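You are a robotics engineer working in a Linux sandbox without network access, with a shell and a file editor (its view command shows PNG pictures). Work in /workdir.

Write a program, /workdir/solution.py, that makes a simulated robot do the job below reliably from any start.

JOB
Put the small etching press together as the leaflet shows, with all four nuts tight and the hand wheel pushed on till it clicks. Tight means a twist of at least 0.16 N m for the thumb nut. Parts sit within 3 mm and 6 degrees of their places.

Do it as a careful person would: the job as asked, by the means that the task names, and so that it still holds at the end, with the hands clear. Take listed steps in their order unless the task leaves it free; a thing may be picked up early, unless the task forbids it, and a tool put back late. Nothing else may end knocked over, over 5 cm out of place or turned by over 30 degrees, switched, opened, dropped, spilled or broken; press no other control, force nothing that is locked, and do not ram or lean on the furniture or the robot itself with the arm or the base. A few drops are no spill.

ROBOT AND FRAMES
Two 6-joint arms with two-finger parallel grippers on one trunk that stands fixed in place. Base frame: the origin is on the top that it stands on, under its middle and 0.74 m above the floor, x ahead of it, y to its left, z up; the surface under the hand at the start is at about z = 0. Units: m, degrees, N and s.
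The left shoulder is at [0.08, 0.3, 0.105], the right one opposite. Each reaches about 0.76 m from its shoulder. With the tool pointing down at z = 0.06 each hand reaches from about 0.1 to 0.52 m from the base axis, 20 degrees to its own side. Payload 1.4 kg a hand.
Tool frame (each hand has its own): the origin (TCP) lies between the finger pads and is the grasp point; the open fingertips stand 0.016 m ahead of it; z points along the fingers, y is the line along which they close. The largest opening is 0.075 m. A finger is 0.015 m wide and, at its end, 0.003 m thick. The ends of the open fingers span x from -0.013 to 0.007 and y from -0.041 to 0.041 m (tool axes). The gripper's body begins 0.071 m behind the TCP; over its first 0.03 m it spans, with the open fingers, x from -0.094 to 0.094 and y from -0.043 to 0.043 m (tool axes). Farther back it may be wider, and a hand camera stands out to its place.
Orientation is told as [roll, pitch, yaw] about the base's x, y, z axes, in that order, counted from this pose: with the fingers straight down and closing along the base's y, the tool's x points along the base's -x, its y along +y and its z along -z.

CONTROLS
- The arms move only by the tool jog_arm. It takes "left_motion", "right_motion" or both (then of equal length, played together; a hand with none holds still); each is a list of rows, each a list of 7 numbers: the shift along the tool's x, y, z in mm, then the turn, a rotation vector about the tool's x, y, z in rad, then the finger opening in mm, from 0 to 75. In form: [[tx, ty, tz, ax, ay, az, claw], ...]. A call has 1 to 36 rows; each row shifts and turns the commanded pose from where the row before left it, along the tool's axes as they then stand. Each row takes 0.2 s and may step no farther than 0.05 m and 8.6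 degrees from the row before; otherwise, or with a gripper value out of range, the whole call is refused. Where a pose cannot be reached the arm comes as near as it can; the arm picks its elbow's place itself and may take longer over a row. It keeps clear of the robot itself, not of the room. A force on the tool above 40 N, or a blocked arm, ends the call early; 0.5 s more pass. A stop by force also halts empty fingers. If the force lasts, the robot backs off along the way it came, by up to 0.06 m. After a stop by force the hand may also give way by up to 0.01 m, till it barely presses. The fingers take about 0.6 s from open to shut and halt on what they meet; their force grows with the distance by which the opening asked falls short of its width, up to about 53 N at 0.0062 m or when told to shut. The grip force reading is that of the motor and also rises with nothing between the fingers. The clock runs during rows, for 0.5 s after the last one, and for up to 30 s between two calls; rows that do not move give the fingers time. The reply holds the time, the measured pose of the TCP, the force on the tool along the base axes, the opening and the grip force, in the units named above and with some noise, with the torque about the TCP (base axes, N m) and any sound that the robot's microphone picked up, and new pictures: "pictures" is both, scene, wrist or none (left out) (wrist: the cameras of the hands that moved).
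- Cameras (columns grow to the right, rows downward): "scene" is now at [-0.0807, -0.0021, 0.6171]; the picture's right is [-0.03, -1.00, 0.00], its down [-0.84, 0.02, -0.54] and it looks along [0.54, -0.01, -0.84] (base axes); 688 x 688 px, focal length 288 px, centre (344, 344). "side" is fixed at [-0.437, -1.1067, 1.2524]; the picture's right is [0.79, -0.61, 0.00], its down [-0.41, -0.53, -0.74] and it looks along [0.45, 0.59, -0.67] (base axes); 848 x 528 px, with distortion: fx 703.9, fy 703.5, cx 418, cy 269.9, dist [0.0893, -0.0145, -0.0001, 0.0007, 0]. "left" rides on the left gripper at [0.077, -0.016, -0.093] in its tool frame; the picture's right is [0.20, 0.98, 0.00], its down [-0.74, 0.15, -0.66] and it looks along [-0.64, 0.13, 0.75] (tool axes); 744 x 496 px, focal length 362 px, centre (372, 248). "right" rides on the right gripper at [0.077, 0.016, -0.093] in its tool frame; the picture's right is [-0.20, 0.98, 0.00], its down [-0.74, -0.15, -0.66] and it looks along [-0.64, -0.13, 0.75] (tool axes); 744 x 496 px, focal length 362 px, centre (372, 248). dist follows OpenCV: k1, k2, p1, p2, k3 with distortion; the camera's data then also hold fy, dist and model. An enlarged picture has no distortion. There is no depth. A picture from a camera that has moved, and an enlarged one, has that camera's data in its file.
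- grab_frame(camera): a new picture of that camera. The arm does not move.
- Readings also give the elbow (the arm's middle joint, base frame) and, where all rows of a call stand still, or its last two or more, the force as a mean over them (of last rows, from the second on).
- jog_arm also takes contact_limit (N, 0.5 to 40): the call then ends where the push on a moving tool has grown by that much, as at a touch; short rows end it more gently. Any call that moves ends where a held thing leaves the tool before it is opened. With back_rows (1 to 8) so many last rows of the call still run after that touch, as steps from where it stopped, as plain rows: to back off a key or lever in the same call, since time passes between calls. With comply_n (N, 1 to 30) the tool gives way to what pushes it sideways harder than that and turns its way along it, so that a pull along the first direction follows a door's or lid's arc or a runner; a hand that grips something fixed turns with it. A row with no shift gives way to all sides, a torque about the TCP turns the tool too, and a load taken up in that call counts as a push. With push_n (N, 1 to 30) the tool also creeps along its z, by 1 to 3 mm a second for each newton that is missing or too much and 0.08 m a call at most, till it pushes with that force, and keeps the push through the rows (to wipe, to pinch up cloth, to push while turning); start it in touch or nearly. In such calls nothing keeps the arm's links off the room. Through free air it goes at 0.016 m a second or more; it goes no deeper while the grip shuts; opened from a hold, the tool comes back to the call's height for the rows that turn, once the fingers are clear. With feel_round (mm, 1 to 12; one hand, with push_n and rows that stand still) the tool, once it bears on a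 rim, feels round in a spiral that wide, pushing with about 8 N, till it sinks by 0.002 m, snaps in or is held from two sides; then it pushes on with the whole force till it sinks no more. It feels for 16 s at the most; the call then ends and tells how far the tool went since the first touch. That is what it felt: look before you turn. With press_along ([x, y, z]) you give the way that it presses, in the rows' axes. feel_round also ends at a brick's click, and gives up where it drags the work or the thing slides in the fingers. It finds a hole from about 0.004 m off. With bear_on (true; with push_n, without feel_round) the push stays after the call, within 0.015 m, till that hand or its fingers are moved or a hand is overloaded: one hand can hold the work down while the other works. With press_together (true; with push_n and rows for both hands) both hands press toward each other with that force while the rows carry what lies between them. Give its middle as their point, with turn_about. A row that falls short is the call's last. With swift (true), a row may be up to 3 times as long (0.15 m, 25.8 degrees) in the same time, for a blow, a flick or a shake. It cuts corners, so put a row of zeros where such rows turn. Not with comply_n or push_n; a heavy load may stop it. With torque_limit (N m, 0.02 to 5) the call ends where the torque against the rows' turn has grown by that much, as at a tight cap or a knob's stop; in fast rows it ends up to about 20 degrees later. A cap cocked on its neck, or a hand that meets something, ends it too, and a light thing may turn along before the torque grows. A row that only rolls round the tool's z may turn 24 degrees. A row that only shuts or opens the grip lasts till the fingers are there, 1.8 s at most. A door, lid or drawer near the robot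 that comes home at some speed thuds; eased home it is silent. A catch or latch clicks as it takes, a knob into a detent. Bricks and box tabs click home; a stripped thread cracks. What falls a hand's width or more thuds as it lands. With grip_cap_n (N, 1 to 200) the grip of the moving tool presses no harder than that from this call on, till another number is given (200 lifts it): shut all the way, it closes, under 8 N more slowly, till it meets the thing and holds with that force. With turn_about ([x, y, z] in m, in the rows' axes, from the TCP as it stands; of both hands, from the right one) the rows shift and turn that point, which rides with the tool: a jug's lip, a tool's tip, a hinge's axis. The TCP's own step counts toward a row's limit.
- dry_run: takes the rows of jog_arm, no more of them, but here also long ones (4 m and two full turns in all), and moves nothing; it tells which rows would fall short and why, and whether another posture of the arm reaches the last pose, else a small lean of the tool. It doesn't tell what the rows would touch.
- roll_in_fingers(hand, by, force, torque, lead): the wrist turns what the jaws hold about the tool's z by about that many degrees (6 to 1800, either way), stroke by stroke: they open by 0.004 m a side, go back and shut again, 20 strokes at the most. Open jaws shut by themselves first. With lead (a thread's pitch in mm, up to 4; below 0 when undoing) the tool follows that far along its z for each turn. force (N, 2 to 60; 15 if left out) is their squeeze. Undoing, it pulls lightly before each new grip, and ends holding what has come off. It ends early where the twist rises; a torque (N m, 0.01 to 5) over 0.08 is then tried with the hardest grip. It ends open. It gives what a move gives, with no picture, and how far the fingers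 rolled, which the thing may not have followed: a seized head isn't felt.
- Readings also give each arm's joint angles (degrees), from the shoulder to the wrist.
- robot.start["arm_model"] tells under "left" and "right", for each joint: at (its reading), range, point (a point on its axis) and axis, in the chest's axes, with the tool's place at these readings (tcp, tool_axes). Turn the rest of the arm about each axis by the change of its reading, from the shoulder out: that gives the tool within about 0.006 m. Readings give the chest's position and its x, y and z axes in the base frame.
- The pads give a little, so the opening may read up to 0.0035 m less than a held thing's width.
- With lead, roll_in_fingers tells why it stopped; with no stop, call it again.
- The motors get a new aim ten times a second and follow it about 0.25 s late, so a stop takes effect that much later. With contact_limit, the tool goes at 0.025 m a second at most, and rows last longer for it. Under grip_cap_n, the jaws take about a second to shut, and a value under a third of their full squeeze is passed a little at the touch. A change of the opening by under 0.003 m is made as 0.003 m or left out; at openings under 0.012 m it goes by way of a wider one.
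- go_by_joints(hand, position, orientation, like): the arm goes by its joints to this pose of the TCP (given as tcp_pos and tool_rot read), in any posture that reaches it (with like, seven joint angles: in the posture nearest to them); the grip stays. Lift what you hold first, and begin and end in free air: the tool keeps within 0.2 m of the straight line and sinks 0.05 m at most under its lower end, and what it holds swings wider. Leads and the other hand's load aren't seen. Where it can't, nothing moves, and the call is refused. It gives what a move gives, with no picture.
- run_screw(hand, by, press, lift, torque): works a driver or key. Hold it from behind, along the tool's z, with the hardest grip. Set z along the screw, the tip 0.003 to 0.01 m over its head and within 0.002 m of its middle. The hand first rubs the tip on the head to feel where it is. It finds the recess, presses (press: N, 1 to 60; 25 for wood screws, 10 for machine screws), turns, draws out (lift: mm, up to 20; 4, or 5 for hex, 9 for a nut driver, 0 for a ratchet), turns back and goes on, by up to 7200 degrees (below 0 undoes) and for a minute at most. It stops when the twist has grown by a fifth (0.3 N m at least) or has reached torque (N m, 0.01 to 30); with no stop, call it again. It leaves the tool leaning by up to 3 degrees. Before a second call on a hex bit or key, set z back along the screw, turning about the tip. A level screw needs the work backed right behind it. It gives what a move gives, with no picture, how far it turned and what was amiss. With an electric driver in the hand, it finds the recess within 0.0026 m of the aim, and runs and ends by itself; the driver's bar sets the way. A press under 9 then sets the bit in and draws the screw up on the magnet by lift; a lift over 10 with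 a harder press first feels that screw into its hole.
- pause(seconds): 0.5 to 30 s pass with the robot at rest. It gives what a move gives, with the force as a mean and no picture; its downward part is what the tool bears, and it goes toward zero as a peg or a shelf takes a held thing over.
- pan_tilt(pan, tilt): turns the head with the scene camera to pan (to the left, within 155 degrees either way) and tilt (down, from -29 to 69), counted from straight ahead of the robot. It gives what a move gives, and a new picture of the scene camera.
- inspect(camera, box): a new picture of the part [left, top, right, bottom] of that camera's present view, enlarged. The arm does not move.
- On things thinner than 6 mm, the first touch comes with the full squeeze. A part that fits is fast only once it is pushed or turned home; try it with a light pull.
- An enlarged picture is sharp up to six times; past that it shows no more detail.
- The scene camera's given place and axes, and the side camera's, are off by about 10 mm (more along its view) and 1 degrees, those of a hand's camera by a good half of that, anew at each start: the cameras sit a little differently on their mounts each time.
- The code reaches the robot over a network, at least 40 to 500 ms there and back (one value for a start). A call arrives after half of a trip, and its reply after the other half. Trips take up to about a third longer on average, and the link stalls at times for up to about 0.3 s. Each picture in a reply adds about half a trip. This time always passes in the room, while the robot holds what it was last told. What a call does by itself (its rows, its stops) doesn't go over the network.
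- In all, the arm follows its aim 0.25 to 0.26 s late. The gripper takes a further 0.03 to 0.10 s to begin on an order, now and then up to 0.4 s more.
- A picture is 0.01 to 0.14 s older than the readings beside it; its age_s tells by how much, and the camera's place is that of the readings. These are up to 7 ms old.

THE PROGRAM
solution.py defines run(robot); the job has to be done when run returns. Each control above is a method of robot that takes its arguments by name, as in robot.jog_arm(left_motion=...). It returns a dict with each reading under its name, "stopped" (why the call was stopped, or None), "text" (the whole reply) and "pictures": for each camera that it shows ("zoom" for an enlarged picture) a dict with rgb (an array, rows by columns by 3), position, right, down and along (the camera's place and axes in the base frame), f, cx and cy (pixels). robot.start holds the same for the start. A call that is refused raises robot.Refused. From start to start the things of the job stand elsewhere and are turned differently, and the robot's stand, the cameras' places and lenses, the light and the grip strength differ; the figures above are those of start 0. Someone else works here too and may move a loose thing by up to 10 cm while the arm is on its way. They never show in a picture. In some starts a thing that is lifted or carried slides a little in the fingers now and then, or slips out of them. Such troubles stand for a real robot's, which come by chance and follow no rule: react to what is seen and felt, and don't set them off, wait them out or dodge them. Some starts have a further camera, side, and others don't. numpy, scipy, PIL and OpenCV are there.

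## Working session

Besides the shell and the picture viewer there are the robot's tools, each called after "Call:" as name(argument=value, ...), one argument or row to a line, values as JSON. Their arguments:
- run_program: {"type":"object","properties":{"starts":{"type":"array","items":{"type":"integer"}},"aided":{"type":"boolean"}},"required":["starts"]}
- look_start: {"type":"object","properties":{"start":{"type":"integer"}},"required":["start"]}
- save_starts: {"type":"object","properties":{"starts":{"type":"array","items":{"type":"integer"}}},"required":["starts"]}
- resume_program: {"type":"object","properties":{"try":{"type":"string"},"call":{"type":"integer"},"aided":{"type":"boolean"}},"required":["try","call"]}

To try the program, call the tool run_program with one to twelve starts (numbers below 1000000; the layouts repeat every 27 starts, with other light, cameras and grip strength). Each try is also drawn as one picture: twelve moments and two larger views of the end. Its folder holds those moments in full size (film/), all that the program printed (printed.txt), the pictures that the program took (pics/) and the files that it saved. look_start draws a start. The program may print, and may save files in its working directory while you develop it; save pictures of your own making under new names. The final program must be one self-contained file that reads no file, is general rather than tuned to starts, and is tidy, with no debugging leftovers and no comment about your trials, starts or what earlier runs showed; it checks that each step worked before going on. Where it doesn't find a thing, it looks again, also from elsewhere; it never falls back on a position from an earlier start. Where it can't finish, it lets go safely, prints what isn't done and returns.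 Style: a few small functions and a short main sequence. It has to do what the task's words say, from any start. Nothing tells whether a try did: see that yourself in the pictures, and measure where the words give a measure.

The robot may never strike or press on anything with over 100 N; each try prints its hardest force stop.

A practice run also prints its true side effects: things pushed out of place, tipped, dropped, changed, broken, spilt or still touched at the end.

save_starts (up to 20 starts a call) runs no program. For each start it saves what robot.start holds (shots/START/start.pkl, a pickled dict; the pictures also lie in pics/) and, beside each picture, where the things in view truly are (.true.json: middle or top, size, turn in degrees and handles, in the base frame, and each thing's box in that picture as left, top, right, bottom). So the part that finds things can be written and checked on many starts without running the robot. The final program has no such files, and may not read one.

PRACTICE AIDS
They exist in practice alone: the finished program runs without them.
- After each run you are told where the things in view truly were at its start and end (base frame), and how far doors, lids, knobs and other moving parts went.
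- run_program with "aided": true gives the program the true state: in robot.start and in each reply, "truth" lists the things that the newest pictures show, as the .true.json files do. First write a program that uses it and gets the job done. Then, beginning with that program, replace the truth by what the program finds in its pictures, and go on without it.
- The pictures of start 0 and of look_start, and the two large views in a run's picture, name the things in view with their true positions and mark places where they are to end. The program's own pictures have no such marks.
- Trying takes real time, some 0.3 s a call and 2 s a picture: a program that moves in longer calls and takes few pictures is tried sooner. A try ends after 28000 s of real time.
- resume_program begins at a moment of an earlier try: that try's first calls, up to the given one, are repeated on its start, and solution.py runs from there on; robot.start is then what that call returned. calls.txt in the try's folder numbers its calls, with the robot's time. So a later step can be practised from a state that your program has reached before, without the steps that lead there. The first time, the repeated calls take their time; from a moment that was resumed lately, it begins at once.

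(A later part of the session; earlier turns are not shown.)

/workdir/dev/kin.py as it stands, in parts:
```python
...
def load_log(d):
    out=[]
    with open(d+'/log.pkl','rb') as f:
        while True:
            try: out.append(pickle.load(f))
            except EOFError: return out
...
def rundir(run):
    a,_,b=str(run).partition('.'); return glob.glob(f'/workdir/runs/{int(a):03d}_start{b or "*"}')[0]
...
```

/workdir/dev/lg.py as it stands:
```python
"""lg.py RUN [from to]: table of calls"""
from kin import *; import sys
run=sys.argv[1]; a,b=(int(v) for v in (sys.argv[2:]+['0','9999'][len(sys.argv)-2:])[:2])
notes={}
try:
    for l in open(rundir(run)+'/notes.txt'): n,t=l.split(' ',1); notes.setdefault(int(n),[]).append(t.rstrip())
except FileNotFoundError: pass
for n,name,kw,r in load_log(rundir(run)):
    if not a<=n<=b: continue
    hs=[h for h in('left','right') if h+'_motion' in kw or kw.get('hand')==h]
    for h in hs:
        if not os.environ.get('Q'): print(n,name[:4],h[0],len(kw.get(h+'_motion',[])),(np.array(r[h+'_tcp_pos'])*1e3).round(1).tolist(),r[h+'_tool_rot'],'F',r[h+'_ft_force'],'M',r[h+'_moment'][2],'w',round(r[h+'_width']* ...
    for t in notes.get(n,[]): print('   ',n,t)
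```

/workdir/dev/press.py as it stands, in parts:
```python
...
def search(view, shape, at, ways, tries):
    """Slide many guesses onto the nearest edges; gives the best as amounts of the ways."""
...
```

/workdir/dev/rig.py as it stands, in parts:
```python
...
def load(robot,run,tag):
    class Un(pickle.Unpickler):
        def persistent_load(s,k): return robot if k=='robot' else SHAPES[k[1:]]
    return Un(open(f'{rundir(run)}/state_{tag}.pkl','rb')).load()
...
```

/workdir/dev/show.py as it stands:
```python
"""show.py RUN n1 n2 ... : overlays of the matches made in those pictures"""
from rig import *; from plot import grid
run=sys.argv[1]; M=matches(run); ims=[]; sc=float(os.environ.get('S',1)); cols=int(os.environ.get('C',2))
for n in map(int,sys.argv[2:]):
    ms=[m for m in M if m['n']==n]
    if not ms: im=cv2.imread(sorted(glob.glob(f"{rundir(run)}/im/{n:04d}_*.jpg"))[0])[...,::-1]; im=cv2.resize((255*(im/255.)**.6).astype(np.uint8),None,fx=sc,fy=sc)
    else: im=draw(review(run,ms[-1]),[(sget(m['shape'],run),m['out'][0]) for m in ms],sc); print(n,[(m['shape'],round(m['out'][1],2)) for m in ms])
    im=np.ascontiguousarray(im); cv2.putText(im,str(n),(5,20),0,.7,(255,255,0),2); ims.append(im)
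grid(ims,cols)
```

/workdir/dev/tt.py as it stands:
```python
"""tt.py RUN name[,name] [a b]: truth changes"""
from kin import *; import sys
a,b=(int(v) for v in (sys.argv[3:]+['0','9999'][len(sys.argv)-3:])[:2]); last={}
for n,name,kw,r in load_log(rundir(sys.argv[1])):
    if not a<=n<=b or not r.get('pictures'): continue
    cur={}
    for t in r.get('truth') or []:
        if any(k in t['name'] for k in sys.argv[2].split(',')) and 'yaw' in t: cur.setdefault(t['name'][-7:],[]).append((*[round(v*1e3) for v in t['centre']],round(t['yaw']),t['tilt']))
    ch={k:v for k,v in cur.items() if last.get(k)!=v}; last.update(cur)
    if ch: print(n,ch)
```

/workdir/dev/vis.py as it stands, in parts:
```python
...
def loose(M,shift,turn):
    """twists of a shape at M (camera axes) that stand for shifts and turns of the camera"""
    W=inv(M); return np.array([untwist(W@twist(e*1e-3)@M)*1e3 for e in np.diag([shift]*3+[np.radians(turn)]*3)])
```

```bash
cd /workdir/dev; J=1 python3 lg.py 26.5 696 724 | grep -v "follow miss" | cut -c1-220 | head -90; python3 tt.py 26.5 nut 690 730 | cut -c1-200
```

```text
696 jog_ r 5 [213.4, -414.2, 52.0] [-0.4, -1.9, -9.4] F [0.0, 0.8, -5.0] M -0.02 w 20.8 51 ('q', [-31.9, -8.3, 128.8, 57.6, 89.6, -22.6])  
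    697 match thumb nut 0.75 moved [0.1 -0.1 0.7 | 0.1 0.5 -0.0]
    697 HELD [0.6 -0.1 0.5 | -0.2 0.1 0.1]
698 jog_ r 7 [214.2, -414.0, 135.1] [-0.3, -1.8, -9.5] F [-5.0, 3.1, -4.5] M -0.02 w 20.8 51 ('q', [-31.8, -10.4, 111.5, 77.2, 89.6, -22.3])  
699 jog_ r 27 [156.9, -75.7, 137.0] [2.5, 0.6, 59.4] F [-2.1, -7.2, -5.0] M 0.07 w 20.8 51 ('q', [64.0, 3.8, 98.1, 78.5, 87.5, 4.7])  
    700 match thumb nut 0.97 moved [-0.2 -0.5 0.6 | -0.5 0.2 0.0]
    700 match shape27 0.90 moved [1.1 0.7 5.5 | 0.7 -0.4 0.0]
    700 STEER [-2.1 0.8 -4.4 | 0.0 1.7 0.3]
701 jog_ r 10 [159.3, -76.9, 141.8] [2.4, -1.0, 59.0] F [0.9, -0.4, 3.2] M 0.1 w 20.8 51 ('q', [63.6, 2.3, 98.2, 78.2, 87.7, 4.6])  
    702 match thumb nut 0.97 moved [-0.1 -0.1 0.1 | -0.3 0.2 0.0]
    702 match shape27 0.89 moved [0.6 1.6 0.4 | 0.3 0.1 -0.1]
    702 STEER [-3.0 -0.7 0.6 | 0.1 0.6 -0.1]
703 jog_ r 4 [160.3, -74.5, 133.8] [2.4, -1.6, 59.0] F [1.1, 0.3, 3.5] M 0.05 w 20.8 51 ('q', [63.6, 2.3, 100.0, 75.9, 87.7, 4.7])  
    704 match thumb nut 0.93 moved [-0.1 -0.1 0.1 | -0.4 0.1 0.0]
    704 match shape27 0.89 moved [-0.0 0.6 0.4 | 0.2 -0.2 0.0]
    704 STEER [-0.3 -0.4 7.3 | -0.0 0.7 -0.0]
705 jog_ r 9 [159.9, -74.4, 124.6] [2.2, -1.7, 59.2] F [0.1, -0.6, 2.4] M 0.13 w 20.8 52 ('q', [63.9, 2.2, 102.3, 73.7, 87.9, 4.7])  
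    706 match thumb nut 0.96 moved [0.1 0.1 -0.1 | 0.3 -0.3 -0.0]
    706 match shape27 0.91 moved [0.1 0.2 -0.2 | 0.1 0.0 -0.0]
    706 STEER [-0.5 -0.4 -1.8 | -0.3 0.3 0.1]
707 jog_ r 6 [159.9, -74.5, 121.2] [2.1, -0.9, 59.1] F [-1.3, -3.2, 3.8] M 0.05 w 20.8 50 ('q', [63.9, 3.0, 102.3, 73.6, 88.0, 4.8])  
708 jog_ r 7 [160.6, -74.6, 116.6] [3.0, -2.9, 58.4] F [1.7, 7.3, 5.7] M 0.08 w 20.8 51 ('q', [63.2, 1.2, 105.0, 70.7, 87.3, 4.8])  
    708 LOWER [-0.1 -0.5 6.9 | 0.1 -0.9 -0.4]
709 jog_ r 8 [159.1, -73.7, 115.5] [2.9, -2.8, 58.8] F [4.1, 1.7, 13.9] M 0.03 w 20.4 51 ('q', [63.7, 1.3, 105.1, 70.6, 87.3, 4.9])  
    709 LOWER [0.1 -0.1 6.1 | 0.1 -0.9 -0.4]
    710 match thumb nut 0.95 moved [-0.1 0.1 0.2 | -1.5 0.9 0.0]
    710 match shape27 0.93 moved [-0.1 -0.2 -0.5 | -0.0 0.0 -0.1]
    710 LOW thumb nut [0.2 -0.0 6.6 | 0.1 0.8 -0.3]
711 jog_ r 2 [160.8, -74.8, 116.2] [2.8, -2.9, 58.6] F [-1.1, 1.0, 0.7] M -0.01 w 20.4 51 ('q', [63.3, 1.2, 105.0, 70.7, 87.4, 4.7])  
712 jog_ r 2 [161.0, -74.9, 116.2] [2.8, -2.9, 58.5] F [0.0, 2.0, 0.5] M 0.01 w 20.4 51 ('q', [63.3, 1.2, 105.0, 70.7, 87.4, 4.7])  
713 jog_ r 1 [161.1, -74.9, 116.2] [2.8, -2.9, 58.5] F [-0.5, 1.1, 0.6] M -0.03 w 36.4 0 ('q', [63.3, 1.2, 105.0, 70.7, 87.4, 4.7])  
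714 go_b r 0 [160.8, -74.7, 116.2] [2.8, -2.9, 58.6] F [-0.9, -0.1, 0.1] M -0.02 w 36.4 0 ('q', [63.3, 1.2, 105.0, 70.7, 87.4, 4.8])  
    715 match shape27 0.85 moved [0.3 -0.5 0.2 | 0.1 -0.1 -0.0]
    715 match thumb nut 0.96 moved [0.7 0.5 6.4 | -0.3 0.1 -0.0]
    715 NUT [0.6 0.6 6.4 | -0.3 0.1 -0.0] 0.96 False
716 jog_ r 18 [160.0, -77.9, 110.8] [-1.2, -1.9, 170.4] F [0.4, 6.9, 2.4] M -0.06 w 36.4 0 ('q', [74.7, -8.7, 115.5, 72.2, 88.0, -95.7])  
717 jog_ r 10 [157.8, -76.0, 107.5] [-0.4, -2.4, 173.1] F [-0.1, -5.5, -5.0] M 0.13 w 36.4 0 ('q', [75.0, -7.9, 115.6, 72.3, 87.6, -98.1])  
718 jog_ r 1 [158.3, -76.7, 107.6] [-0.2, -2.1, 173.0] F [1.5, -4.1, 0.4] M 0.07 w 21.6 51 ('q', [75.1, -7.9, 115.5, 72.4, 87.9, -97.9])  
719 jog_ r 34 [159.3, -74.4, 115.8] [1.1, 2.3, -41.8] F [5.3, 4.9, 2.1] M 0.13 w 21.6 51 ('q', [54.6, -8.9, 115.3, 72.3, 87.9, 96.4])  
720 jog_ r 1 [160.6, -73.1, 116.0] [1.1, 2.5, -43.5] F [0.2, 0.4, 0.3] M 0.0 w 35.6 0 ('q', [54.4, -9.0, 115.4, 72.1, 87.7, 97.9])  
721 go_b r 0 [159.8, -73.8, 115.8] [1.0, 2.3, -43.5] F [4.3, 4.2, 1.4] M 0.09 w 35.6 0 ('q', [54.6, -9.0, 115.4, 72.3, 87.9, 98.1])  
    722 match shape27 0.94 moved [0.4 -1.0 -0.9 | -0.8 0.0 0.4]
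    722 match thumb nut 0.37 moved [4.2 3.6 -0.6 | -0.1 0.2 0.0]
    722 NUT [4.2 3.6 -0.6 | -0.1 0.2 0.0] 0.37 False
    722 TROUBLE the thumb nut is not on its stud
723 jog_ l 2 [85.1, 555.9, 152.5] [-1.1, 0.3, 87.8] F [-1.5, -4.8, -2.2] M 0.05 w 40.4 0 ('q', [-85.5, 6.8, 91.2, 82.2, 88.9, 2.3])  
724 jog_ l 2 [84.3, 555.7, 152.8] [-1.0, 0.3, 88.0] F [-0.9, -1.8, -1.1] M 0.03 w 40.4 0 ('q', [-85.6, 6.7, 91.2, 82.3, 89.0, 2.3])  
691 {'umb nut': [(216, 5, 95, -133, 0), (164, 5, 95, -28, 0), (216, -77, 95, 3, 0), (209, -411, 7, 141, 0)]}
697 {'umb nut': [(216, 5, 95, -133, 0), (164, 5, 95, -28, 0), (216, -77, 95, 3, 0), (212, -413, 39, 141, 1)]}
700 {'umb nut': [(216, 5, 95, -133, 0), (164, 5, 95, -28, 0), (216, -77, 95, 3, 0), (162, -78, 122, -150, 1)]}
702 {'umb nut': [(216, 5, 95, -133, 0), (164, 5, 95, -28, 0), (216, -77, 95, 3, 0), (163, -80, 127, -150, 0)]}
704 {'umb nut': [(216, 5, 95, -133, 0), (164, 5, 95, -28, 0), (216, -77, 95, 3, 0), (164, -78, 119, -150, 1)]}
706 {'umb nut': [(216, 5, 95, -133, 0), (164, 5, 95, -28, 0), (216, -77, 95, 3, 0), (164, -78, 110, -150, 1)]}
710 {'umb nut': [(216, 5, 95, -133, 0), (164, 5, 95, -28, 0), (216, -77, 95, 3, 0), (164, -77, 101, -145, 0)]}
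715 {'umb nut': [(216, 5, 95, -133, 0), (164, 5, 95, -28, 0), (216, -77, 95, 3, 0), (164, -77, 101, -146, 0)]}
722 {'umb nut': [(216, 5, 95, -133, 0), (164, 5, 95, -28, 0), (216, -77, 95, 3, 0), (105, -49, 52, 21, 0)]}
```

```bash
cd /workdir/dev; J=1 python3 lg.py 26.5 714 720 | cut -c1-220 | head -90; python3 - <<'E'
import re,glob,numpy as np
from kin import *
for s in (0,1,2,4,5):
    L=load_log(rundir(f'26.{s}')); notes={}
    for l in open(rundir(f'26.{s}')+'/notes.txt'): n,t=l.split(' ',1); notes.setdefault(int(n),[]).append(t.rstrip())
    byn={n:(name,kw,r) for n,name,kw,r in L}
    out=[]
    for n,name,kw,r in L:
        if 'torque_limit' in kw:
            def miss(n):
                t=[t for t in notes.get(n,[]) if 'follow miss' in t]
                return float(re.search(r'\[(\S+) (\S+) (\S+) \|',t[0]).group(3)) if t else np.nan
            h=[t for k in (n-4,n-5) for t in notes.get(k,[]) if t.startswith('NUT')]
            hz=float(re.search(r'\[(\S+) (\S+) (\S+) \|',h[0]).group(3)) if h else np.nan
            out.append(f"{hz:.0f}:{miss(n-2):.0f}/{miss(n):.0f}")
    print(s,' '.join(out))
E
```

```text
714 go_b r 0 [160.8, -74.7, 116.2] [2.8, -2.9, 58.6] F [-0.9, -0.1, 0.1] M -0.02 w 36.4 0 ('q', [63.3, 1.2, 105.0, 70.7, 87.4, 4.8])  
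    715 match shape27 0.85 moved [0.3 -0.5 0.2 | 0.1 -0.1 -0.0]
    715 match thumb nut 0.96 moved [0.7 0.5 6.4 | -0.3 0.1 -0.0]
    715 NUT [0.6 0.6 6.4 | -0.3 0.1 -0.0] 0.96 False
716 jog_ r 18 [160.0, -77.9, 110.8] [-1.2, -1.9, 170.4] F [0.4, 6.9, 2.4] M -0.06 w 36.4 0 ('q', [74.7, -8.7, 115.5, 72.2, 88.0, -95.7])  
    716    follow miss [-0.1 -1.0 0.2 | 0.1 -0.1 -1.7] dq [ 0.08 -0.07  0.04 -0.11  0.11  1.78] bias [-0.   0.  -0.   0.   0.  -0.7]
717 jog_ r 10 [157.8, -76.0, 107.5] [-0.4, -2.4, 173.1] F [-0.1, -5.5, -5.0] M 0.13 w 36.4 0 ('q', [75.0, -7.9, 115.6, 72.3, 87.6, -98.1])  
    717    follow miss [-0.8 -0.1 -3.3 | -0.7 0.5 0.8] dq [-0.07  0.59  0.17  0.06 -0.33 -0.86] bias [-0.  -0.3 -0.1 -0.   0.2 -0.2]
718 jog_ r 1 [158.3, -76.7, 107.6] [-0.2, -2.1, 173.0] F [1.5, -4.1, 0.4] M 0.07 w 21.6 51 ('q', [75.1, -7.9, 115.5, 72.4, 87.9, -97.9])  
719 jog_ r 34 [159.3, -74.4, 115.8] [1.1, 2.3, -41.8] F [5.3, 4.9, 2.1] M 0.13 w 21.6 51 ('q', [54.6, -8.9, 115.3, 72.3, 87.9, 96.4])  
    719    follow miss [-1.1 -0.3 1.9 | 0.4 -0.3 1.9] dq [ 0.15 -0.37 -0.12 -0.01  0.01 -1.75] bias [-0.  -0.3 -0.1 -0.   0.2 -0.2]
720 jog_ r 1 [160.6, -73.1, 116.0] [1.1, 2.5, -43.5] F [0.2, 0.4, 0.3] M 0.0 w 35.6 0 ('q', [54.4, -9.0, 115.4, 72.1, 87.7, 97.9])  
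0 5:0/-0 5:2/1 4:0/0 4:2/1 3:2/0 3:0/-0 2:3/2 2:2/1 1:2/1 0:-1/-1 6:-0/-1 5:1/-0 4:0/-1 4:0/0 3:1/1 3:1/0 2:2/2 1:0/-1 1:1/0 0:2/0 6:-3/-4 5:-1/-2 4:-1/-2 4:-0/-1 3:-0/-1 3:-1/-2 2:-1/-2 2:-0/-1 1:-1/-2 0:-1/-2 0:-0/0 6:-2/-3 5:-2/-3 5:-2/-3 4:-2/-2 4:-0/-2 4:-1/-2 3:-2/-3 3:-2/-3 1:-2/-2 1:-1/-2 -0:-2/-2
1 6:-0/-2 6:-0/-2 5:1/-1 4:1/-1 4:1/-0 3:0/-1 3:1/-1 2:1/-1 2:1/-2 1:1/-1 0:0/0 5:-1/-2 6:-1/-2 5:0/-1 5:-0/-2 4:-1/-2 3:0/-1 3:-0/-1 2:-0/-2 2:-0/-2 1:-0/-1 0:0/0 6:-3/-4 5:-2/-4 4:-2/-3 4:-2/-4 4:-2/-4 3:-1/-3 2:-1/-3 2:-1/-3 1:-2/-3 1:-1/-3 6:-2/-4 4:-2/-3 4:-2/-3 4:-1/-3 3:-2/-3 2:-1/-3 2:-2/-4 1:-2/-4 1:-2/-3 1:-3/-4
2 5:1/-1 5:-0/-2 4:2/1 4:1/-0 3:1/-0 3:0/-1 2:1/-1 2:1/-1 1:1/-0 0:2/0 0:1/2 6:-1/-2 5:-0/-1 5:1/-0 4:0/-1 4:-0/-2 3:-0/-2 2:1/-0 2:-1/-2 1:0/-2 0:-0/-2 0:1/1 5:-1/-2 4:-2/-4 4:-1/-2 3:-1/-2 3:-1/-2 2:-1/-3 2:-0/-2 2:-1/-2 0:-2/-4 0:-0/-2 -0:-1/-1 6:-2/-3 5:-1/-3 4:-1/-2 3:-3/-4 3:-1/-3 2:-1/-2 1:-1/-3 1:-2/-3 1:-2/-4 0:-1/-2 -0:-2/-2
4 4:1/-1 5:1/-1 4:2/-0 4:1/-1 3:2/0 2:2/0 2:1/-0 1:2/1 0:2/-0 -0:1/-1 -0:2/2 5:0/-1 4:1/-1 4:2/-1 4:0/-2 3:2/-0 2:0/-2 2:2/-0 1:1/-1 0:0/-1 -0:0/-1 -1:0/0 5:-2/-3 4:-1/-2 3:-1/-3 3:-1/-3 2:-1/-3 2:-1/-3 1:-2/-4 1:-0/-2 -0:-2/-4 -1:-1/-3 5:-3/-4 4:-2/-4 3:-2/-3 3:-2/-3 2:-2/-4 2:-2/-4 1:-2/-4 0:-1/-3 -0:-1/-3 -0:-3/-4 -1:-2/-2
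5 5:-1/-2 5:0/-2 5:0/-2 4:-0/-2 4:0/-1 3:0/-1 2:0/-1 2:0/-2 1:0/-2 1:1/-2 -0:-1/-0 5:-2/-3 6:-0/-2 5:-1/-2 4:-0/-2 3:-0/-2 3:-1/-2 2:-0/-2 2:-0/-2 1:-1/-2 0:0/-2 0:0/0 6:-2/-3 5:-2/-4 4:-2/-3 4:-1/-2 3:-3/-4 2:-2/-3 2:-2/-4 1:-2/-3 0:-2/-3 0:-2/-4 6:-3/2
```

```bash
cd /workdir/dev; Q=1 python3 lg.py 26.6 488 625 | grep -E "LOW|HELD|TROUBLE" | cut -c1-120 | head -50; python3 tt.py 26.6 felt,bed 488 625 | cut -c1-100 | head -50 | tr '\n' ' '
```

```text
    510 HELD [-0.2 -0.4 -2.4 | -0.4 0.2 -0.3]
    524 LOWER [0.3 0.4 3.1 | 0.2 -0.4 -0.0]
    525 LOW felt [0.2 0.3 4.2 | 0.3 -0.3 -0.1]
    536 LOWER [0.3 0.1 3.5 | 0.3 0.2 -0.1]
    537 LOW felt [0.3 0.1 4.1 | 0.3 -0.1 -0.0]
    544 LOWER [-0.3 0.3 4.0 | -0.1 -0.0 -0.1]
    545 LOW felt [0.5 -0.0 4.4 | -0.2 -0.2 -0.1]
    564 LOWER [0.8 0.8 3.5 | 0.4 0.1 -0.2]
    565 LOW felt [0.4 1.0 4.0 | 0.4 0.0 -0.1]
    572 LOWER [1.2 1.6 3.7 | 0.2 -0.1 -0.2]
    573 LOWER [1.1 1.7 3.4 | 0.2 -0.2 -0.2]
    574 LOW felt [1.4 2.0 3.8 | 0.1 -0.2 -0.1]
    579 LOWER [-1.4 0.5 3.8 | -0.2 0.3 -0.2]
    580 LOWER [-1.4 0.2 3.5 | -0.1 0.2 0.3]
    581 LOW felt [-0.8 -0.7 4.2 | -0.2 0.2 0.1]
    592 LOWER [1.1 0.6 3.2 | 0.2 -0.4 0.2]
    593 LOW felt [1.1 0.7 3.7 | 0.2 -0.4 0.3]
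    598 LOWER [-0.1 0.5 4.4 | -0.3 0.3 0.1]
    599 LOW felt [-0.2 0.2 4.1 | -0.2 0.2 0.1]
    614 LOWER [1.2 3.4 3.8 | 0.7 -0.1 0.4]
    615 LOW felt [1.1 3.6 3.8 | 0.7 -0.6 0.7]
    622 LOWER [-0.2 0.3 4.0 | -0.1 0.3 0.0]
    623 LOW felt [-0.0 -0.3 4.2 | -0.2 0.2 -0.0]
    623 TROUBLE the felt does not go in
488 {'d plate': [(203, -54, 42, -2, 0)], 'elt pad': [(295, -240, 15, -90, 0)]} 510 {'elt pad': [(297, -239, 44, -90, 1)]} 513 {'elt pad': [(206, -54, 116, 178, 0)]} 515 {'elt pad': [(203, -57, 59, 178, 1)]} 517 {'elt pad': [(204, -56, 52, 178, 1)]} 519 {'elt pad': [(203, -55, 52, 178, 0)]} 523 {'elt pad': [(204, -54, 52, 178, 0)]} 527 {'elt pad': [(207, -51, 59, 178, 1)]} 529 {'elt pad': [(205, -56, 52, 178, 0)]} 531 {'elt pad': [(203, -57, 52, 178, 0)]} 533 {'elt pad': [(203, -55, 53, 178, 0)]} 535 {'elt pad': [(204, -54, 52, 178, 0)]} 539 {'elt pad': [(208, -52, 57, 178, 1)]} 541 {'elt pad': [(206, -54, 54, 178, 1)]} 543 {'elt pad': [(204, -55, 54, 178, 0)]} 545 {'elt pad': [(204, -54, 52, 178, 0)]} 547 {'elt pad': [(207, -52, 58, 178, 1)]} 549 {'elt pad': [(203, -55, 53, 178, 1)]} 551 {'elt pad': [(202, -56, 53, 178, 1)]} 553 {'elt pad': [(204, -54, 52, 178, 1)]} 555 {'elt pad': [(201, -52, 50, 178, 4)]} 557 {'elt pad': [(204, -56, 54, 178, 1)]} 559 {'elt pad': [(203, -56, 54, 178, 0)]} 561 {'elt pad': [(203, -55, 54, 178, 0)]} 563 {'elt pad': [(204, -54, 54, 178, 0)]} 565 {'elt pad': [(204, -53, 52, 178, 0)]} 567 {'elt pad': [(207, -50, 58, 178, 1)]} 569 {'elt pad': [(205, -53, 54, 178, 0)]} 571 {'elt pad': [(204, -54, 55, 178, 1)]} 574 {'elt pad': [(206, -52, 51, 178, 1)]} 576 {'elt pad': [(208, -50, 57, 178, 1)]} 578 {'elt pad': [(204, -55, 54, 178, 0)]} 581 {'elt pad': [(203, -55, 52, 178, 0)]} 583 {'elt pad': [(207, -51, 57, 178, 1)]} 585 {'elt pad': [(203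, -55, 53, 178, 0)]} 589 {'elt pad': [(203, -54, 53, 178, 1)]} 591 {'elt pad': [(205, -54, 52, 178, 1)]} 593 {'elt pad': [(205, -54, 51, 178, 1)]} 595 {'elt pad': [(208, -49, 59, 178, 1)]} 597 {'elt pad': [(204, -55, 54, 178, 0)]} 599 {'elt pad': [(204, -54, 52, 178, 1)]} 601 {'elt pad': [(207, -50, 59, 178, 1)]} 603 {'elt pad': [(203, -54, 55, 178, 1)]} 605 {'elt pad': [(203, -55, 54, 178, 1)]} 607 {'elt pad': [(203, -54, 54, 178, 1)]} 609 {'elt pad': [(204, -54, 53, 178, 1)]} 611 {'elt pad': [(203, -54, 53, 178, 1)]} 613 {'elt pad': [(204, -54, 53, 178, 1)]} 615 {'elt pad': [(205, -51, 51, 179, 1)]} 617 {'elt pad': [(209, -48, 59, 179, 2)]} 
```

```bash
cd /workdir/dev; Q=1 python3 lg.py 26.2 393 397 | cut -c1-150; Q=1 python3 lg.py 26.4 950 955 | cut -c1-150;  python3 tt.py 26.4 nut 940 975 | cut -c1-200; python3 show.py 26.2 397; cp /tmp/m.png /tmp/a.png; python3 show.py 26.4 955; python3 -c "
import cv2,numpy as np
cv2.imwrite('/tmp/m.png',np.hstack([cv2.imread('/tmp/a.png')[:,:744],cv2.imread('/tmp/m.png')[:,:744]]))"
```

```text
    393 match frame 0.90 moved [6.9 -3.8 -1.2 | -0.3 -0.9 -0.2]
    393 CAL [ 0.   0.5  0.5  5.5 -0.2 -3.8] [ 0.          0.         -3.47211404]
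    395    follow miss [-1.5 -0.4 -0.6 | -0.1 0.3 0.6] dq [ 0.07 -0.06  0.2   0.14 -0.06  0.67] bias [ 0.  -0.2  0.  -0.3  0.1 -0. ]
    396    follow miss [-3.0 -0.2 -0.7 | -0.1 0.3 -0.0] dq [ 0.19 -0.36  0.53  0.06 -0.12  0.18] bias [ 0.  -0.2 -0.3 -0.3  0.1 -0. ]
    397 match lower roller 0.45 moved [-19.9 4.4 -10.0 | -0.1 1.6 1.2]
    397 TROUBLE the lower roller is not where it was
    950 match shape28 0.82 moved [-1.6 -0.4 -2.3 | -0.2 0.2 0.0]
    950 match thumb nut 0.90 moved [0.1 -0.7 -0.7 | -0.0 -0.1 -0.1]
    950 SEAT thumb nut [0.1 -0.7 -0.7 | -0.0 -0.1 -0.1] 0.9 [([0.315, -0.446, 0.013], 15.0, 9), ([0.174, 0.03, 0.095], -90.0, 0), ([0.227, -0.052, 0.0
    952    follow miss [0.4 -1.7 -1.5 | -0.2 0.1 -0.1] dq [-0.28 -0.06  0.38 -0.12  0.01 -0.2 ] bias [ 0.   0.  -0.2  0.1  0.   0. ]
    953    follow miss [-0.8 -1.2 0.4 | -0.6 0.3 -0.4] dq [ 0.05  0.04 -0.12  0.21  0.7   0.47] bias [-0.  -0.  -0.2 -0.1 -0.4 -0.3]
    954    follow miss [0.3 1.2 1.0 | 0.9 -0.0 0.2] dq [-0.17  0.19 -0.43  0.49 -0.84 -0.33] bias [-0.  -0.   0.1 -0.3 -0.4 -0.3]
    955 match thumb nut 0.14 moved [-25.8 -36.8 2.0 | -0.4 0.2 -0.6]
    955 match thumb nut 0.21 moved [-41.6 -36.5 8.6 | -0.3 -1.6 -1.9]
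    955 match thumb nut 0.15 moved [-0.7 -37.3 14.0 | -0.6 0.2 -0.9]
    955 match thumb nut 0.24 moved [-46.3 -37.8 10.3 | 0.5 0.2 -0.3]
    955 match thumb nut 0.02 moved [-0.0 1.0 -0.4 | -0.0 -0.0 -0.0]
    955 match thumb nut 0.17 moved [11.1 -60.2 -0.4 | 1.5 0.5 0.7]
    955 match thumb nut 0.33 moved [-25.1 -50.0 -5.6 | 5.0 -3.7 -2.9]
    955 TROUBLE the thumb nut is not where it was
945 {'umb nut': [(315, -446, 13, 15, 9), (174, 30, 95, -90, 0), (227, -52, 95, 119, 0), (226, 30, 95, -126, 0)]}
397 [('lower roller', np.float64(0.45))]
955 [('thumb nut', np.float64(0.14)), ('thumb nut', np.float64(0.21)), ('thumb nut', np.float64(0.15)), ('thumb nut', np.float64(0.24)), ('thumb nut', np.float64(0.02)), ('thumb nut', np.float64(0.17)), ('thumb nut', np.float64(0.33))]
```

View /tmp/m.png

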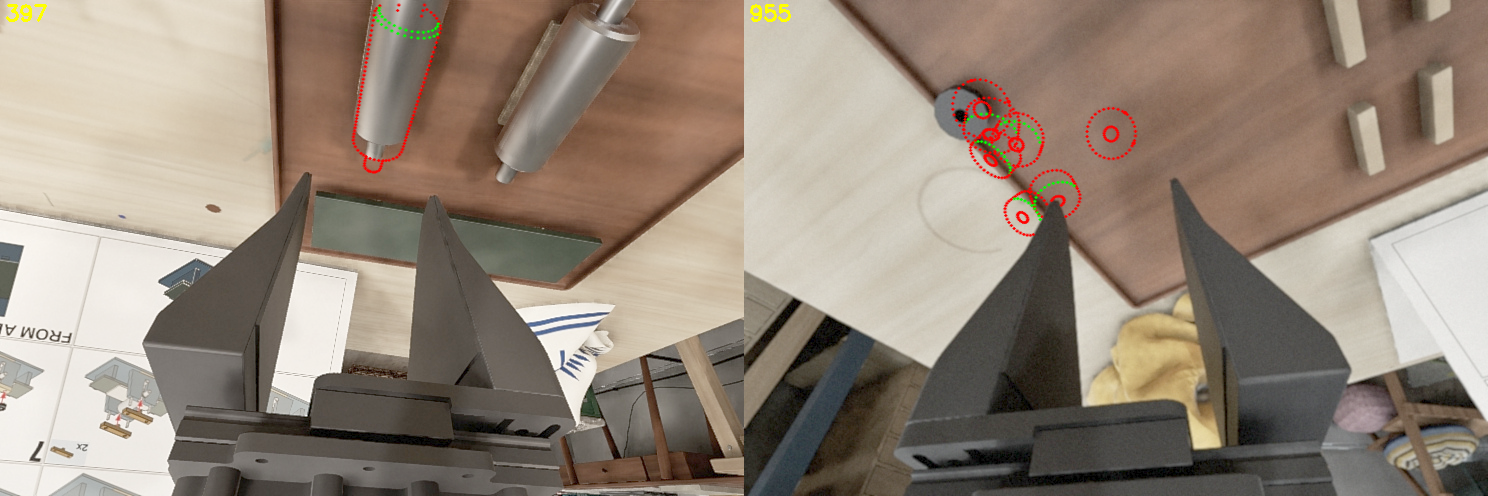

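```bash
cd /workdir/dev; python3 lg.py 26.0 110 118 | cut -c1-420; grep TRUTH ../runs/026_start4/notes.txt | head -1 | tr ')' '\n' | grep nut;  python3 tt.py 26.4 nut 0 975 | cut -c1-200 | awk 'NR<4 || /315, -446/' | head -8; for s in 0 1 2 4 5 6; do grep -E "match (lower|top|bed|felt|bearing|thumb|hand)" ../runs/026_start$s/notes.txt | wc -l; done
```

```text
110 jog_ l 9 [448.9, 367.7, 42.3] [-0.2, -9.0, 84.4] F [-3.1, 0.4, 3.0] M -0.07 w 74.4 0   
    110    follow miss [0.3 -1.0 0.3 | -0.2 -0.5 0.2] dq [ 0.03 -0.45  0.64 -0.61 -0.26  0.28] bias [ 0.1 -0.  -0.4  0.   0.1 -0. ]
    111 match bed plate 0.95 moved [0.8 -1.0 1.1 | 0.2 -0.2 -0.4]
    111 STEER [-0.2 0.2 -0.7 | -0.4 0.4 0.6]
112 jog_ l 8 [451.4, 368.3, 27.2] [-0.4, -9.2, 84.6] F [1.0, 0.9, 3.9] M -0.06 w 74.4 0   
    112    follow miss [2.5 0.1 1.9 | 0.3 -0.2 0.1] dq [ 0.17  0.21 -0.79  0.38  0.25  0.24] bias [ 0.1 -0.  -0.4  0.   0.1 -0. ]
113 jog_ l 1 [451.5, 368.2, 26.7] [-0.5, -9.2, 84.6] F [3.5, 1.5, 7.4] M -0.04 w 55.2 53   
114 jog_ l 6 [451.8, 368.4, 52.8] [0.1, -9.2, 84.5] F [-0.8, 1.2, -4.6] M -0.03 w 55.2 53   
    114    follow miss [0.4 0.1 -5.1 | 0.1 0.7 -0.0] dq [ 0.08  0.91 -0.23 -0.03  0.21  0.05] bias [ 0.1 -0.6 -0.2  0.   0.1 -0. ]
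    115 match bed plate 0.93 moved [-2.0 -1.9 1.0 | -0.1 0.5 -0.6]
    115 HELD [2.3 1.9 0.7 | -0.9 0.1 1.4]
116 jog_ l 7 [451.8, 368.7, 136.5] [-0.3, -9.2, 84.6] F [-0.6, 0.2, 0.2] M -0.01 w 0.0 42  stopped in row 7 (left hand): the held thing left the tool; the commanded pose is now the measured one ['stopped in row 7 (left hand): the held thing left the tool; the commanded pose is now the measured one']
    116    follow miss [0.6 0.7 0.7 | -0.0 -0.5 0.1] dq [-0.13 -0.34  0.37 -0.52 -0.14 -0.06] bias [0. 0. 0. 0. 0. 0.]
    116 TROUBLE the left arm was stopped (stopped in row 7 (left hand): the held thing left the tool; the commanded pose is now the measured one)
117 jog_ l 2 [451.8, 368.7, 136.5] [-0.3, -9.2, 84.6] F [0.4, 0.1, 0.0] M -0.03 w 0.0 41   
118 jog_ l 2 [451.8, 368.4, 136.5] [-0.3, -9.2, 84.6] F [0.2, 0.9, -0.6] M 0.01 w 0.0 40   
, ('thumb nut', [0.315, -0.446, 0.013], 15.0, 9
, ('thumb nut', [0.328, -0.494, 0.007], 146.0, 0
, ('thumb nut', [0.372, -0.551, 0.007], 41.0, 0
, ('thumb nut', [0.355, -0.4, 0.012], -112.0, 0
0 {'umb nut': [(315, -446, 13, 15, 9), (328, -494, 7, 146, 0), (372, -551, 7, 41, 0), (355, -400, 12, -112, 0)]}
571 {'umb nut': [(315, -446, 13, 15, 9), (328, -494, 7, 146, 0), (372, -551, 7, 41, 0), (354, -400, 40, -112, 0)]}
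574 {'umb nut': [(315, -446, 13, 15, 9), (328, -494, 7, 146, 0), (372, -551, 7, 41, 0), (221, 33, 131, -112, 2)]}
576 {'umb nut': [(315, -446, 13, 15, 9), (328, -494, 7, 146, 0), (372, -551, 7, 41, 0), (226, 31, 129, -112, 0)]}
578 {'umb nut': [(315, -446, 13, 15, 9), (328, -494, 7, 146, 0), (372, -551, 7, 41, 0), (227, 31, 116, -112, 0)]}
580 {'umb nut': [(315, -446, 13, 15, 9), (328, -494, 7, 146, 0), (372, -551, 7, 41, 0), (226, 30, 113, -112, 0)]}
582 {'umb nut': [(315, -446, 13, 15, 9), (328, -494, 7, 146, 0), (372, -551, 7, 41, 0), (225, 30, 112, -112, 1)]}
585 {'umb nut': [(315, -446, 13, 15, 9), (328, -494, 7, 146, 0), (372, -551, 7, 41, 0), (226, 31, 103, -112, 1)]}
281
223
276
265
183
269
```

```bash
cd /workdir/dev; python3 lg.py 26.4 952 954 | cut -c1-200 | grep -v follow;  python3 - <<'E'
from rig import *
for s in (0,1,2,4,5):
  for tag in ('frame','p3','p5','p8'):
    try: j=load(None,f'26.{s}',tag)
    except Exception as e: continue
    print(s,tag,[ (np.degrees(a.errors[:6]).round(1).tolist(),(a.errors[6:]*1e3).round(0).tolist()) for a in j.arms], [p[:2,3].round(3).tolist() for p in j.loose['thumb nut']] if s==4 else '')
E
```

```text
952 jog_ r 5 [225.6, -50.6, 142.7] [1.5, 3.0, -57.5] F [0.6, -1.2, -4.9] M 0.04 w 40.7 0   ['stops so far: 1, the hardest at 40 N']
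953 jog_ r 20 [359.6, -399.2, 142.8] [0.6, -0.4, -19.8] F [-7.7, 4.6, -5.0] M -0.05 w 40.7 0   ['stops so far: 1, the hardest at 40 N']
954 jog_ r 5 [361.4, -395.6, 88.1] [2.3, -0.3, -19.1] F [0.5, 0.3, 3.7] M -0.13 w 40.7 0   ['stops so far: 1, the hardest at 40 N']
0 frame [([-0.0, 0.1, 0.2, 0.5, -0.5, 2.4], [0.0, 0.0, -1.0]), ([-0.0, 0.2, 0.3, 1.5, 2.2, -0.2], [0.0, 0.0, -2.0])] 
0 p3 [([-0.0, -0.0, 0.5, 0.5, -0.5, 2.6], [0.0, 0.0, -1.0]), ([0.0, 0.1, 0.3, 1.7, 2.0, -0.3], [0.0, 0.0, -2.0])] 
0 p5 [([-0.0, -0.0, 0.5, 0.5, -0.5, 2.6], [0.0, 0.0, -1.0]), ([-0.0, 0.3, 0.2, 1.6, 2.0, -0.3], [0.0, 0.0, -1.0])] 
0 p8 [([-0.0, -0.0, 0.5, 0.5, -0.5, 2.6], [0.0, 0.0, -1.0]), ([-0.0, 0.2, -0.0, 1.5, 1.9, -0.5], [0.0, 0.0, -2.0])] 
1 frame [([-0.0, 0.1, 0.1, -1.3, 2.9, -0.7], [-0.0, 0.0, -2.0]), ([-0.0, -0.1, -0.0, -3.1, 0.6, -3.2], [0.0, 0.0, -1.0])] 
1 p3 [([-0.0, -0.2, 0.8, -1.8, 3.2, 0.5], [0.0, 0.0, -1.0]), ([0.0, -0.1, -0.1, -3.1, 0.5, -3.1], [0.0, 0.0, -1.0])] 
1 p5 [([-0.0, -0.2, 0.8, -1.8, 3.2, 0.5], [0.0, 0.0, -1.0]), ([0.0, 0.0, -0.2, -3.1, 0.5, -3.3], [0.0, 0.0, -1.0])] 
1 p8 [([-0.0, -0.2, 0.8, -1.8, 3.2, 0.5], [0.0, 0.0, -1.0]), ([0.0, 0.0, -0.1, -3.2, 0.2, -3.0], [0.0, 0.0, -1.0])] 
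2 frame [([0.0, 0.5, 0.5, 5.5, -0.2, -3.8], [0.0, 0.0, -3.0]), ([-0.0, 0.6, 0.4, 4.1, -1.1, -0.5], [0.0, 0.0, -2.0])] 
2 p3 [([0.0, 0.1, 0.9, 5.5, -0.4, -5.0], [0.0, 0.0, -4.0]), ([-0.0, 0.6, 0.5, 3.8, -1.2, 0.0], [0.0, 0.0, -1.0])] 
2 p5 [([0.0, 0.1, 0.9, 5.5, -0.4, -5.0], [0.0, 0.0, -4.0]), ([0.0, 0.7, 0.3, 4.1, -1.2, -0.8], [0.0, 0.0, -1.0])] 
2 p8 [([0.0, 0.1, 0.9, 5.5, -0.4, -5.0], [0.0, 0.0, -4.0]), ([-0.0, 1.0, 0.2, 3.6, -1.2, -0.7], [0.0, 0.0, -1.0])] 
4 frame [([-0.0, 0.1, 0.3, 0.7, 0.8, 2.1], [0.0, 0.0, -3.0]), ([-0.0, 0.1, 0.2, 0.4, 1.6, 2.2], [0.0, 0.0, -1.0])] [[0.322, -0.444], [0.343, -0.503], [0.375, -0.543], [0.359, -0.398]]
4 p3 [([0.0, -0.3, 0.6, 0.6, 1.0, 3.4], [0.0, 0.0, -3.0]), ([0.0, 0.0, 0.1, 0.5, 1.4, 2.3], [0.0, 0.0, -1.0])] [[0.322, -0.444], [0.343, -0.503], [0.375, -0.543], [0.359, -0.398]]
4 p5 [([0.0, -0.3, 0.6, 0.6, 1.0, 3.4], [0.0, 0.0, -3.0]), ([0.0, 0.4, 0.0, 0.3, 1.4, 2.2], [-0.0, 0.0, 0.0])] [[0.322, -0.444], [0.343, -0.503], [0.375, -0.543], [0.359, -0.398]]
4 p8 [([0.0, -0.3, 0.6, 0.6, 1.0, 3.4], [0.0, 0.0, -3.0]), ([0.0, 0.3, -0.1, 0.3, 1.4, 2.7], [0.0, 0.0, -1.0])] [[0.359, -0.398]]
5 frame [([-0.0, 0.1, 0.1, 0.7, 2.0, -1.8], [0.0, 0.0, -1.0]), ([-0.0, 0.1, 0.2, 0.6, 2.5, -1.1], [0.0, 0.0, -2.0])] 
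5 p3 [([-0.0, -0.3, 0.6, 0.7, 2.0, -1.7], [0.0, 0.0, -2.0]), ([0.0, 0.0, 0.1, 0.7, 2.5, -0.9], [0.0, 0.0, -2.0])] 
5 p5 [([-0.0, -0.3, 0.6, 0.7, 2.0, -1.7], [0.0, 0.0, -2.0]), ([0.0, 0.2, 0.1, 0.6, 2.5, -1.0], [-0.0, 0.0, -1.0])] 
5 p8 [([-0.0, -0.3, 0.6, 0.7, 2.0, -1.7], [0.0, 0.0, -2.0]), ([0.0, 0.3, 0.1, 0.5, 2.3, -0.5], [0.0, 0.0, -1.0])] 
```

```bash
cd /workdir/dev; python3 show.py 26.0 107 111 115 127
```

```text
Traceback (most recent call last):
  File "/workdir/dev/show.py", line 6, in <module>
    if not ms: im=cv2.imread(sorted(glob.glob(f"{rundir(run)}/im/{n:04d}_*.jpg"))[0])[...,::-1]; im=cv2.resize((255*(im/255.)**.6).astype(np.uint8),None,fx=sc,fy=sc)
                             ~~~~~~~~~~~~~~~~~~~~~~~~~~~~~~~~~~~~~~~~~~~~~~~~~~~~^^^
IndexError: list index out of range
```

View /tmp/m.png

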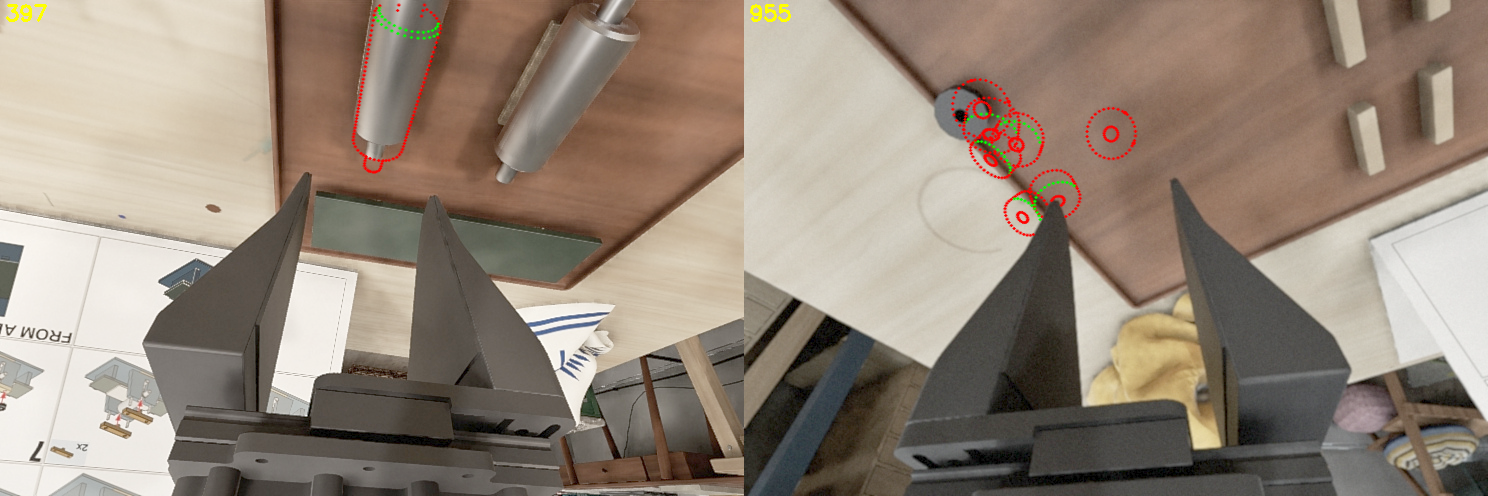

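```bash
cd /workdir/dev; ls ../runs/026_start0/im | awk -F_ '$1>100 && $1<145' | tr '\n' ' '; python3 show.py 26.0 $(ls ../runs/026_start0/im | awk -F_ '$1>100 && $1<145 && /left/ {print $1+0}' | sed -n '1p;4p;5p;6p')
```

```text
0106_left.jpg 0109_left.jpg 0111_left.jpg 0115_left.jpg 0127_zoom.jpg 0128_zoom.jpg 0129_zoom.jpg 0133_left.jpg 0136_left.jpg 0138_left.jpg 0142_left.jpg 106 [('bed plate', np.float64(1.0))]
115 [('bed plate', np.float64(0.93))]
133 [('bed plate', np.float64(0.95))]
136 [('bed plate', np.float64(0.93))]
```

View /tmp/m.png

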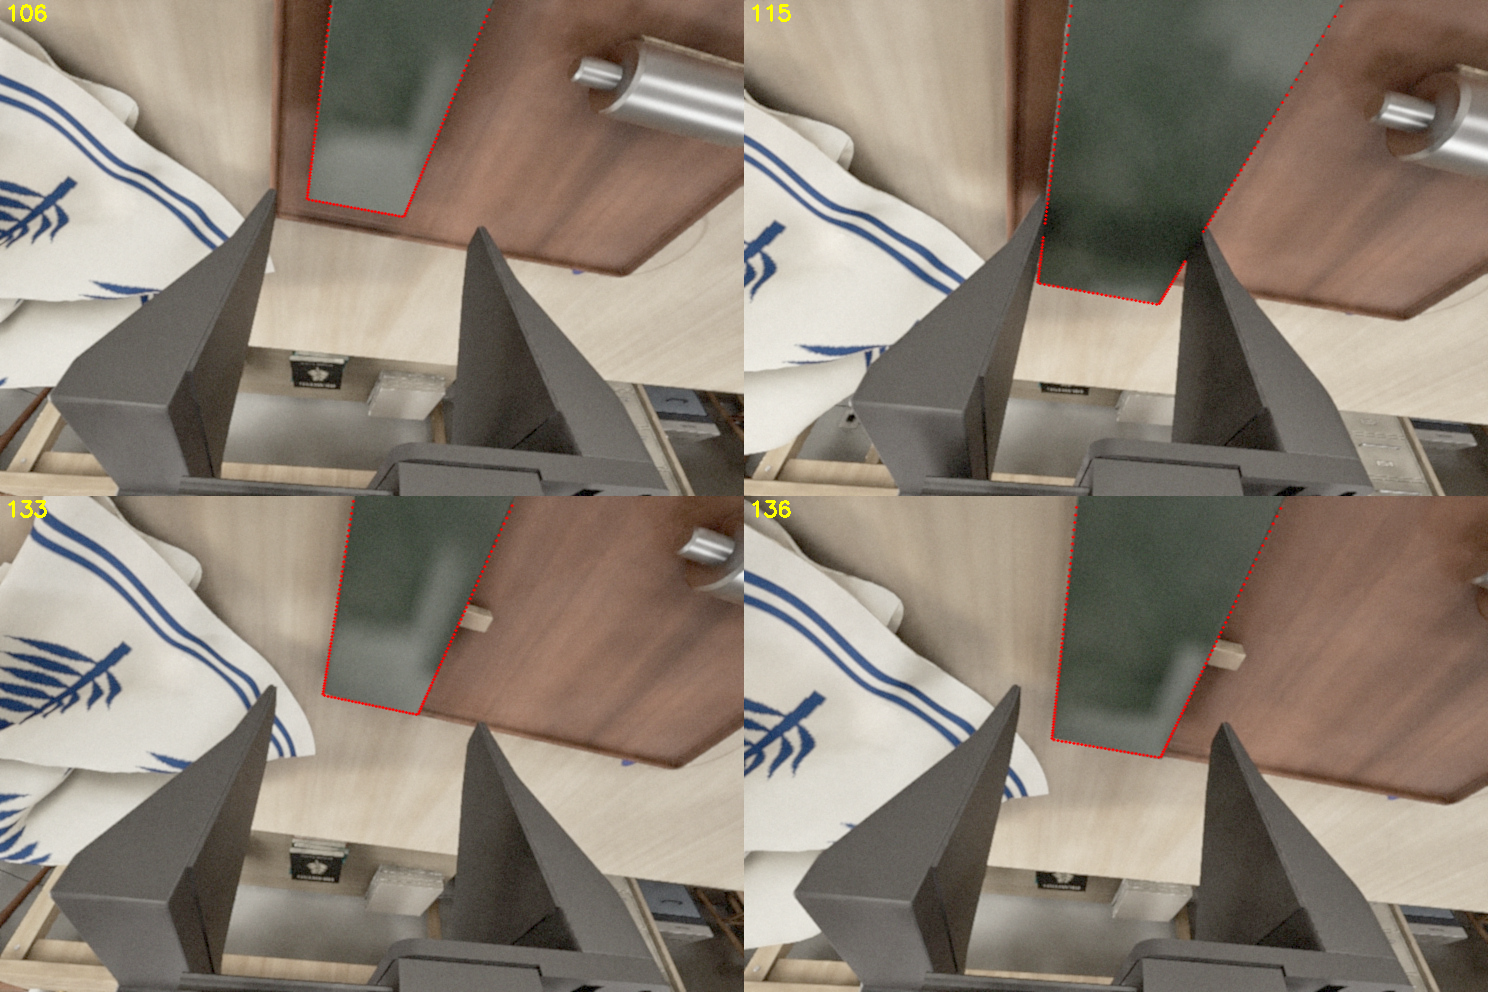

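```bash
cd /workdir/dev; for s in 0 1 2 4 5 6; do echo "== $s"; python3 tt.py 26.$s frame 0 400 | cut -c1-60 | sed "s/{'s frame': \[(//; s/, 0)\]}//" | tr '\n' '|'; echo; done; python3 lg.py 26.4 14 34 | grep -v follow | cut -c1-200
```

```text
== 0
0 338, 38, 50, -142|45 207, -21, 50, 178|
== 1
0 375, 21, 50, -160|39 173, -34, 50, -179|
== 2
0 415, -25, 50, -117|42 220, -33, 50, -134|68 227, -21, 50, 178|119 227, -20, 50, 179|183 226, -20, 50, 179|217 225, -19, 50, 180|
== 4
0 353, -67, 50, 136|41 268, -52, 50, 136|71 202, -8, 50, -177|88 201, -11, 50, -179|
== 5
0 355, -47, 50, -168|37 190, -36, 50, -179|
== 6
0 348, -15, 50, -84|50 207, -60, 50, 178|106 205, -56, 50, 179|187 205, -55, 50, 179|221 204, -55, 50, 178|285 204, -54, 50, 178|
14 jog_ r 1 [289.6, -9.0, 141.5] [2.3, -2.4, 45.8] F [-5.8, -9.1, -5.9] M 0.13 w 45.1 0   
15 jog_ r 3 [295.7, -12.0, 137.4] [0.0, -2.1, 45.7] F [-7.4, -10.8, -5.2] M 0.05 w 45.1 0   
    16 match frame 0.87 moved [-0.2 5.5 -0.4 | 1.2 1.2 1.7]
17 jog_ r 9 [297.7, -8.9, 73.9] [2.3, -0.4, 47.1] F [-1.0, 0.9, 3.0] M -0.11 w 45.1 0   
    18 match frame 0.84 moved [0.3 0.9 0.0 | -0.0 -0.4 -0.0]
19 jog_ r 7 [297.6, -9.7, 33.9] [1.2, -0.3, 47.6] F [0.4, -0.3, 3.8] M 0.0 w 45.1 0   
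20 jog_ r 1 [296.1, -8.1, 32.6] [1.2, -0.3, 47.9] F [-1.0, -1.0, 5.1] M 0.0 w 9.9 58   
21 jog_ r 1 [295.0, -7.9, 32.8] [0.8, -1.2, 47.9] F [12.7, 5.5, 7.9] M 0.17 w 9.9 58   
22 jog_ r 1 [291.3, -7.8, 33.0] [-2.4, -4.3, 47.8] F [19.4, 1.5, 7.8] M 0.38 w 10.8 58   
23 jog_ r 2 [281.7, -6.9, 31.7] [-4.2, -5.4, 45.9] F [23.6, -0.5, 5.0] M 0.17 w 12.0 58   
24 jog_ r 2 [248.4, -1.7, 28.6] [-2.0, -2.7, 44.0] F [25.6, -1.5, 8.3] M -0.03 w 10.8 58   
25 jog_ r 1 [223.2, -0.9, 28.7] [-0.9, -0.7, 46.7] F [23.3, -0.6, -9.3] M 0.18 w 10.6 57   
26 jog_ r 1 [202.4, -1.8, 27.5] [1.0, 0.7, 47.9] F [-1.4, -3.5, -2.4] M -0.08 w 9.9 58  stopped in row 1 (right hand): the force on the tool passed its limit at 40 N (the readings are from after the s
27 jog_ r 2 [202.9, -1.6, 27.6] [1.0, 0.6, 47.9] F [-0.4, -2.3, -1.7] M -0.04 w 9.9 58   ['stops so far: 1, the hardest at 40 N']
28 jog_ r 2 [202.6, -1.4, 27.7] [1.0, 0.6, 48.0] F [0.0, -2.0, -2.2] M -0.06 w 9.9 58   ['stops so far: 1, the hardest at 40 N']
29 jog_ r 1 [202.6, -1.9, 28.3] [0.7, 0.7, 48.2] F [0.4, -1.2, -0.4] M -0.02 w 39.8 0   ['stops so far: 1, the hardest at 40 N']
30 jog_ r 8 [202.0, -3.0, 136.7] [2.0, 1.3, 48.3] F [-5.2, -6.4, -4.3] M -0.12 w 39.8 0   ['stops so far: 1, the hardest at 40 N']
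    30 TROUBLE the right arm was stopped (stopped in row 1 (right hand): the force on the tool passed its limit at 40 N (the readings are from after the stop); the commanded pose is now the measured o
31 jog_ l 2 [83.4, 555.9, 154.9] [-0.4, -1.0, 85.6] F [-1.0, 0.7, 0.9] M 0.06 w 75.0 0   ['stops so far: 1, the hardest at 40 N']
32 jog_ l 2 [83.2, 555.8, 154.9] [-0.4, -1.0, 85.7] F [-0.7, -1.6, -1.3] M 0.06 w 75.0 0   ['stops so far: 1, the hardest at 40 N']
33 jog_ l 3 [83.1, 555.8, 154.9] [-0.4, -1.0, 85.7] F [0.4, -1.4, -1.0] M 0.06 w 75.0 0   ['stops so far: 1, the hardest at 40 N']
34 jog_ r 2 [201.1, -3.4, 137.1] [1.9, 1.4, 48.5] F [-4.0, -6.0, -3.8] M -0.02 w 39.8 0   ['stops so far: 1, the hardest at 40 N']
```

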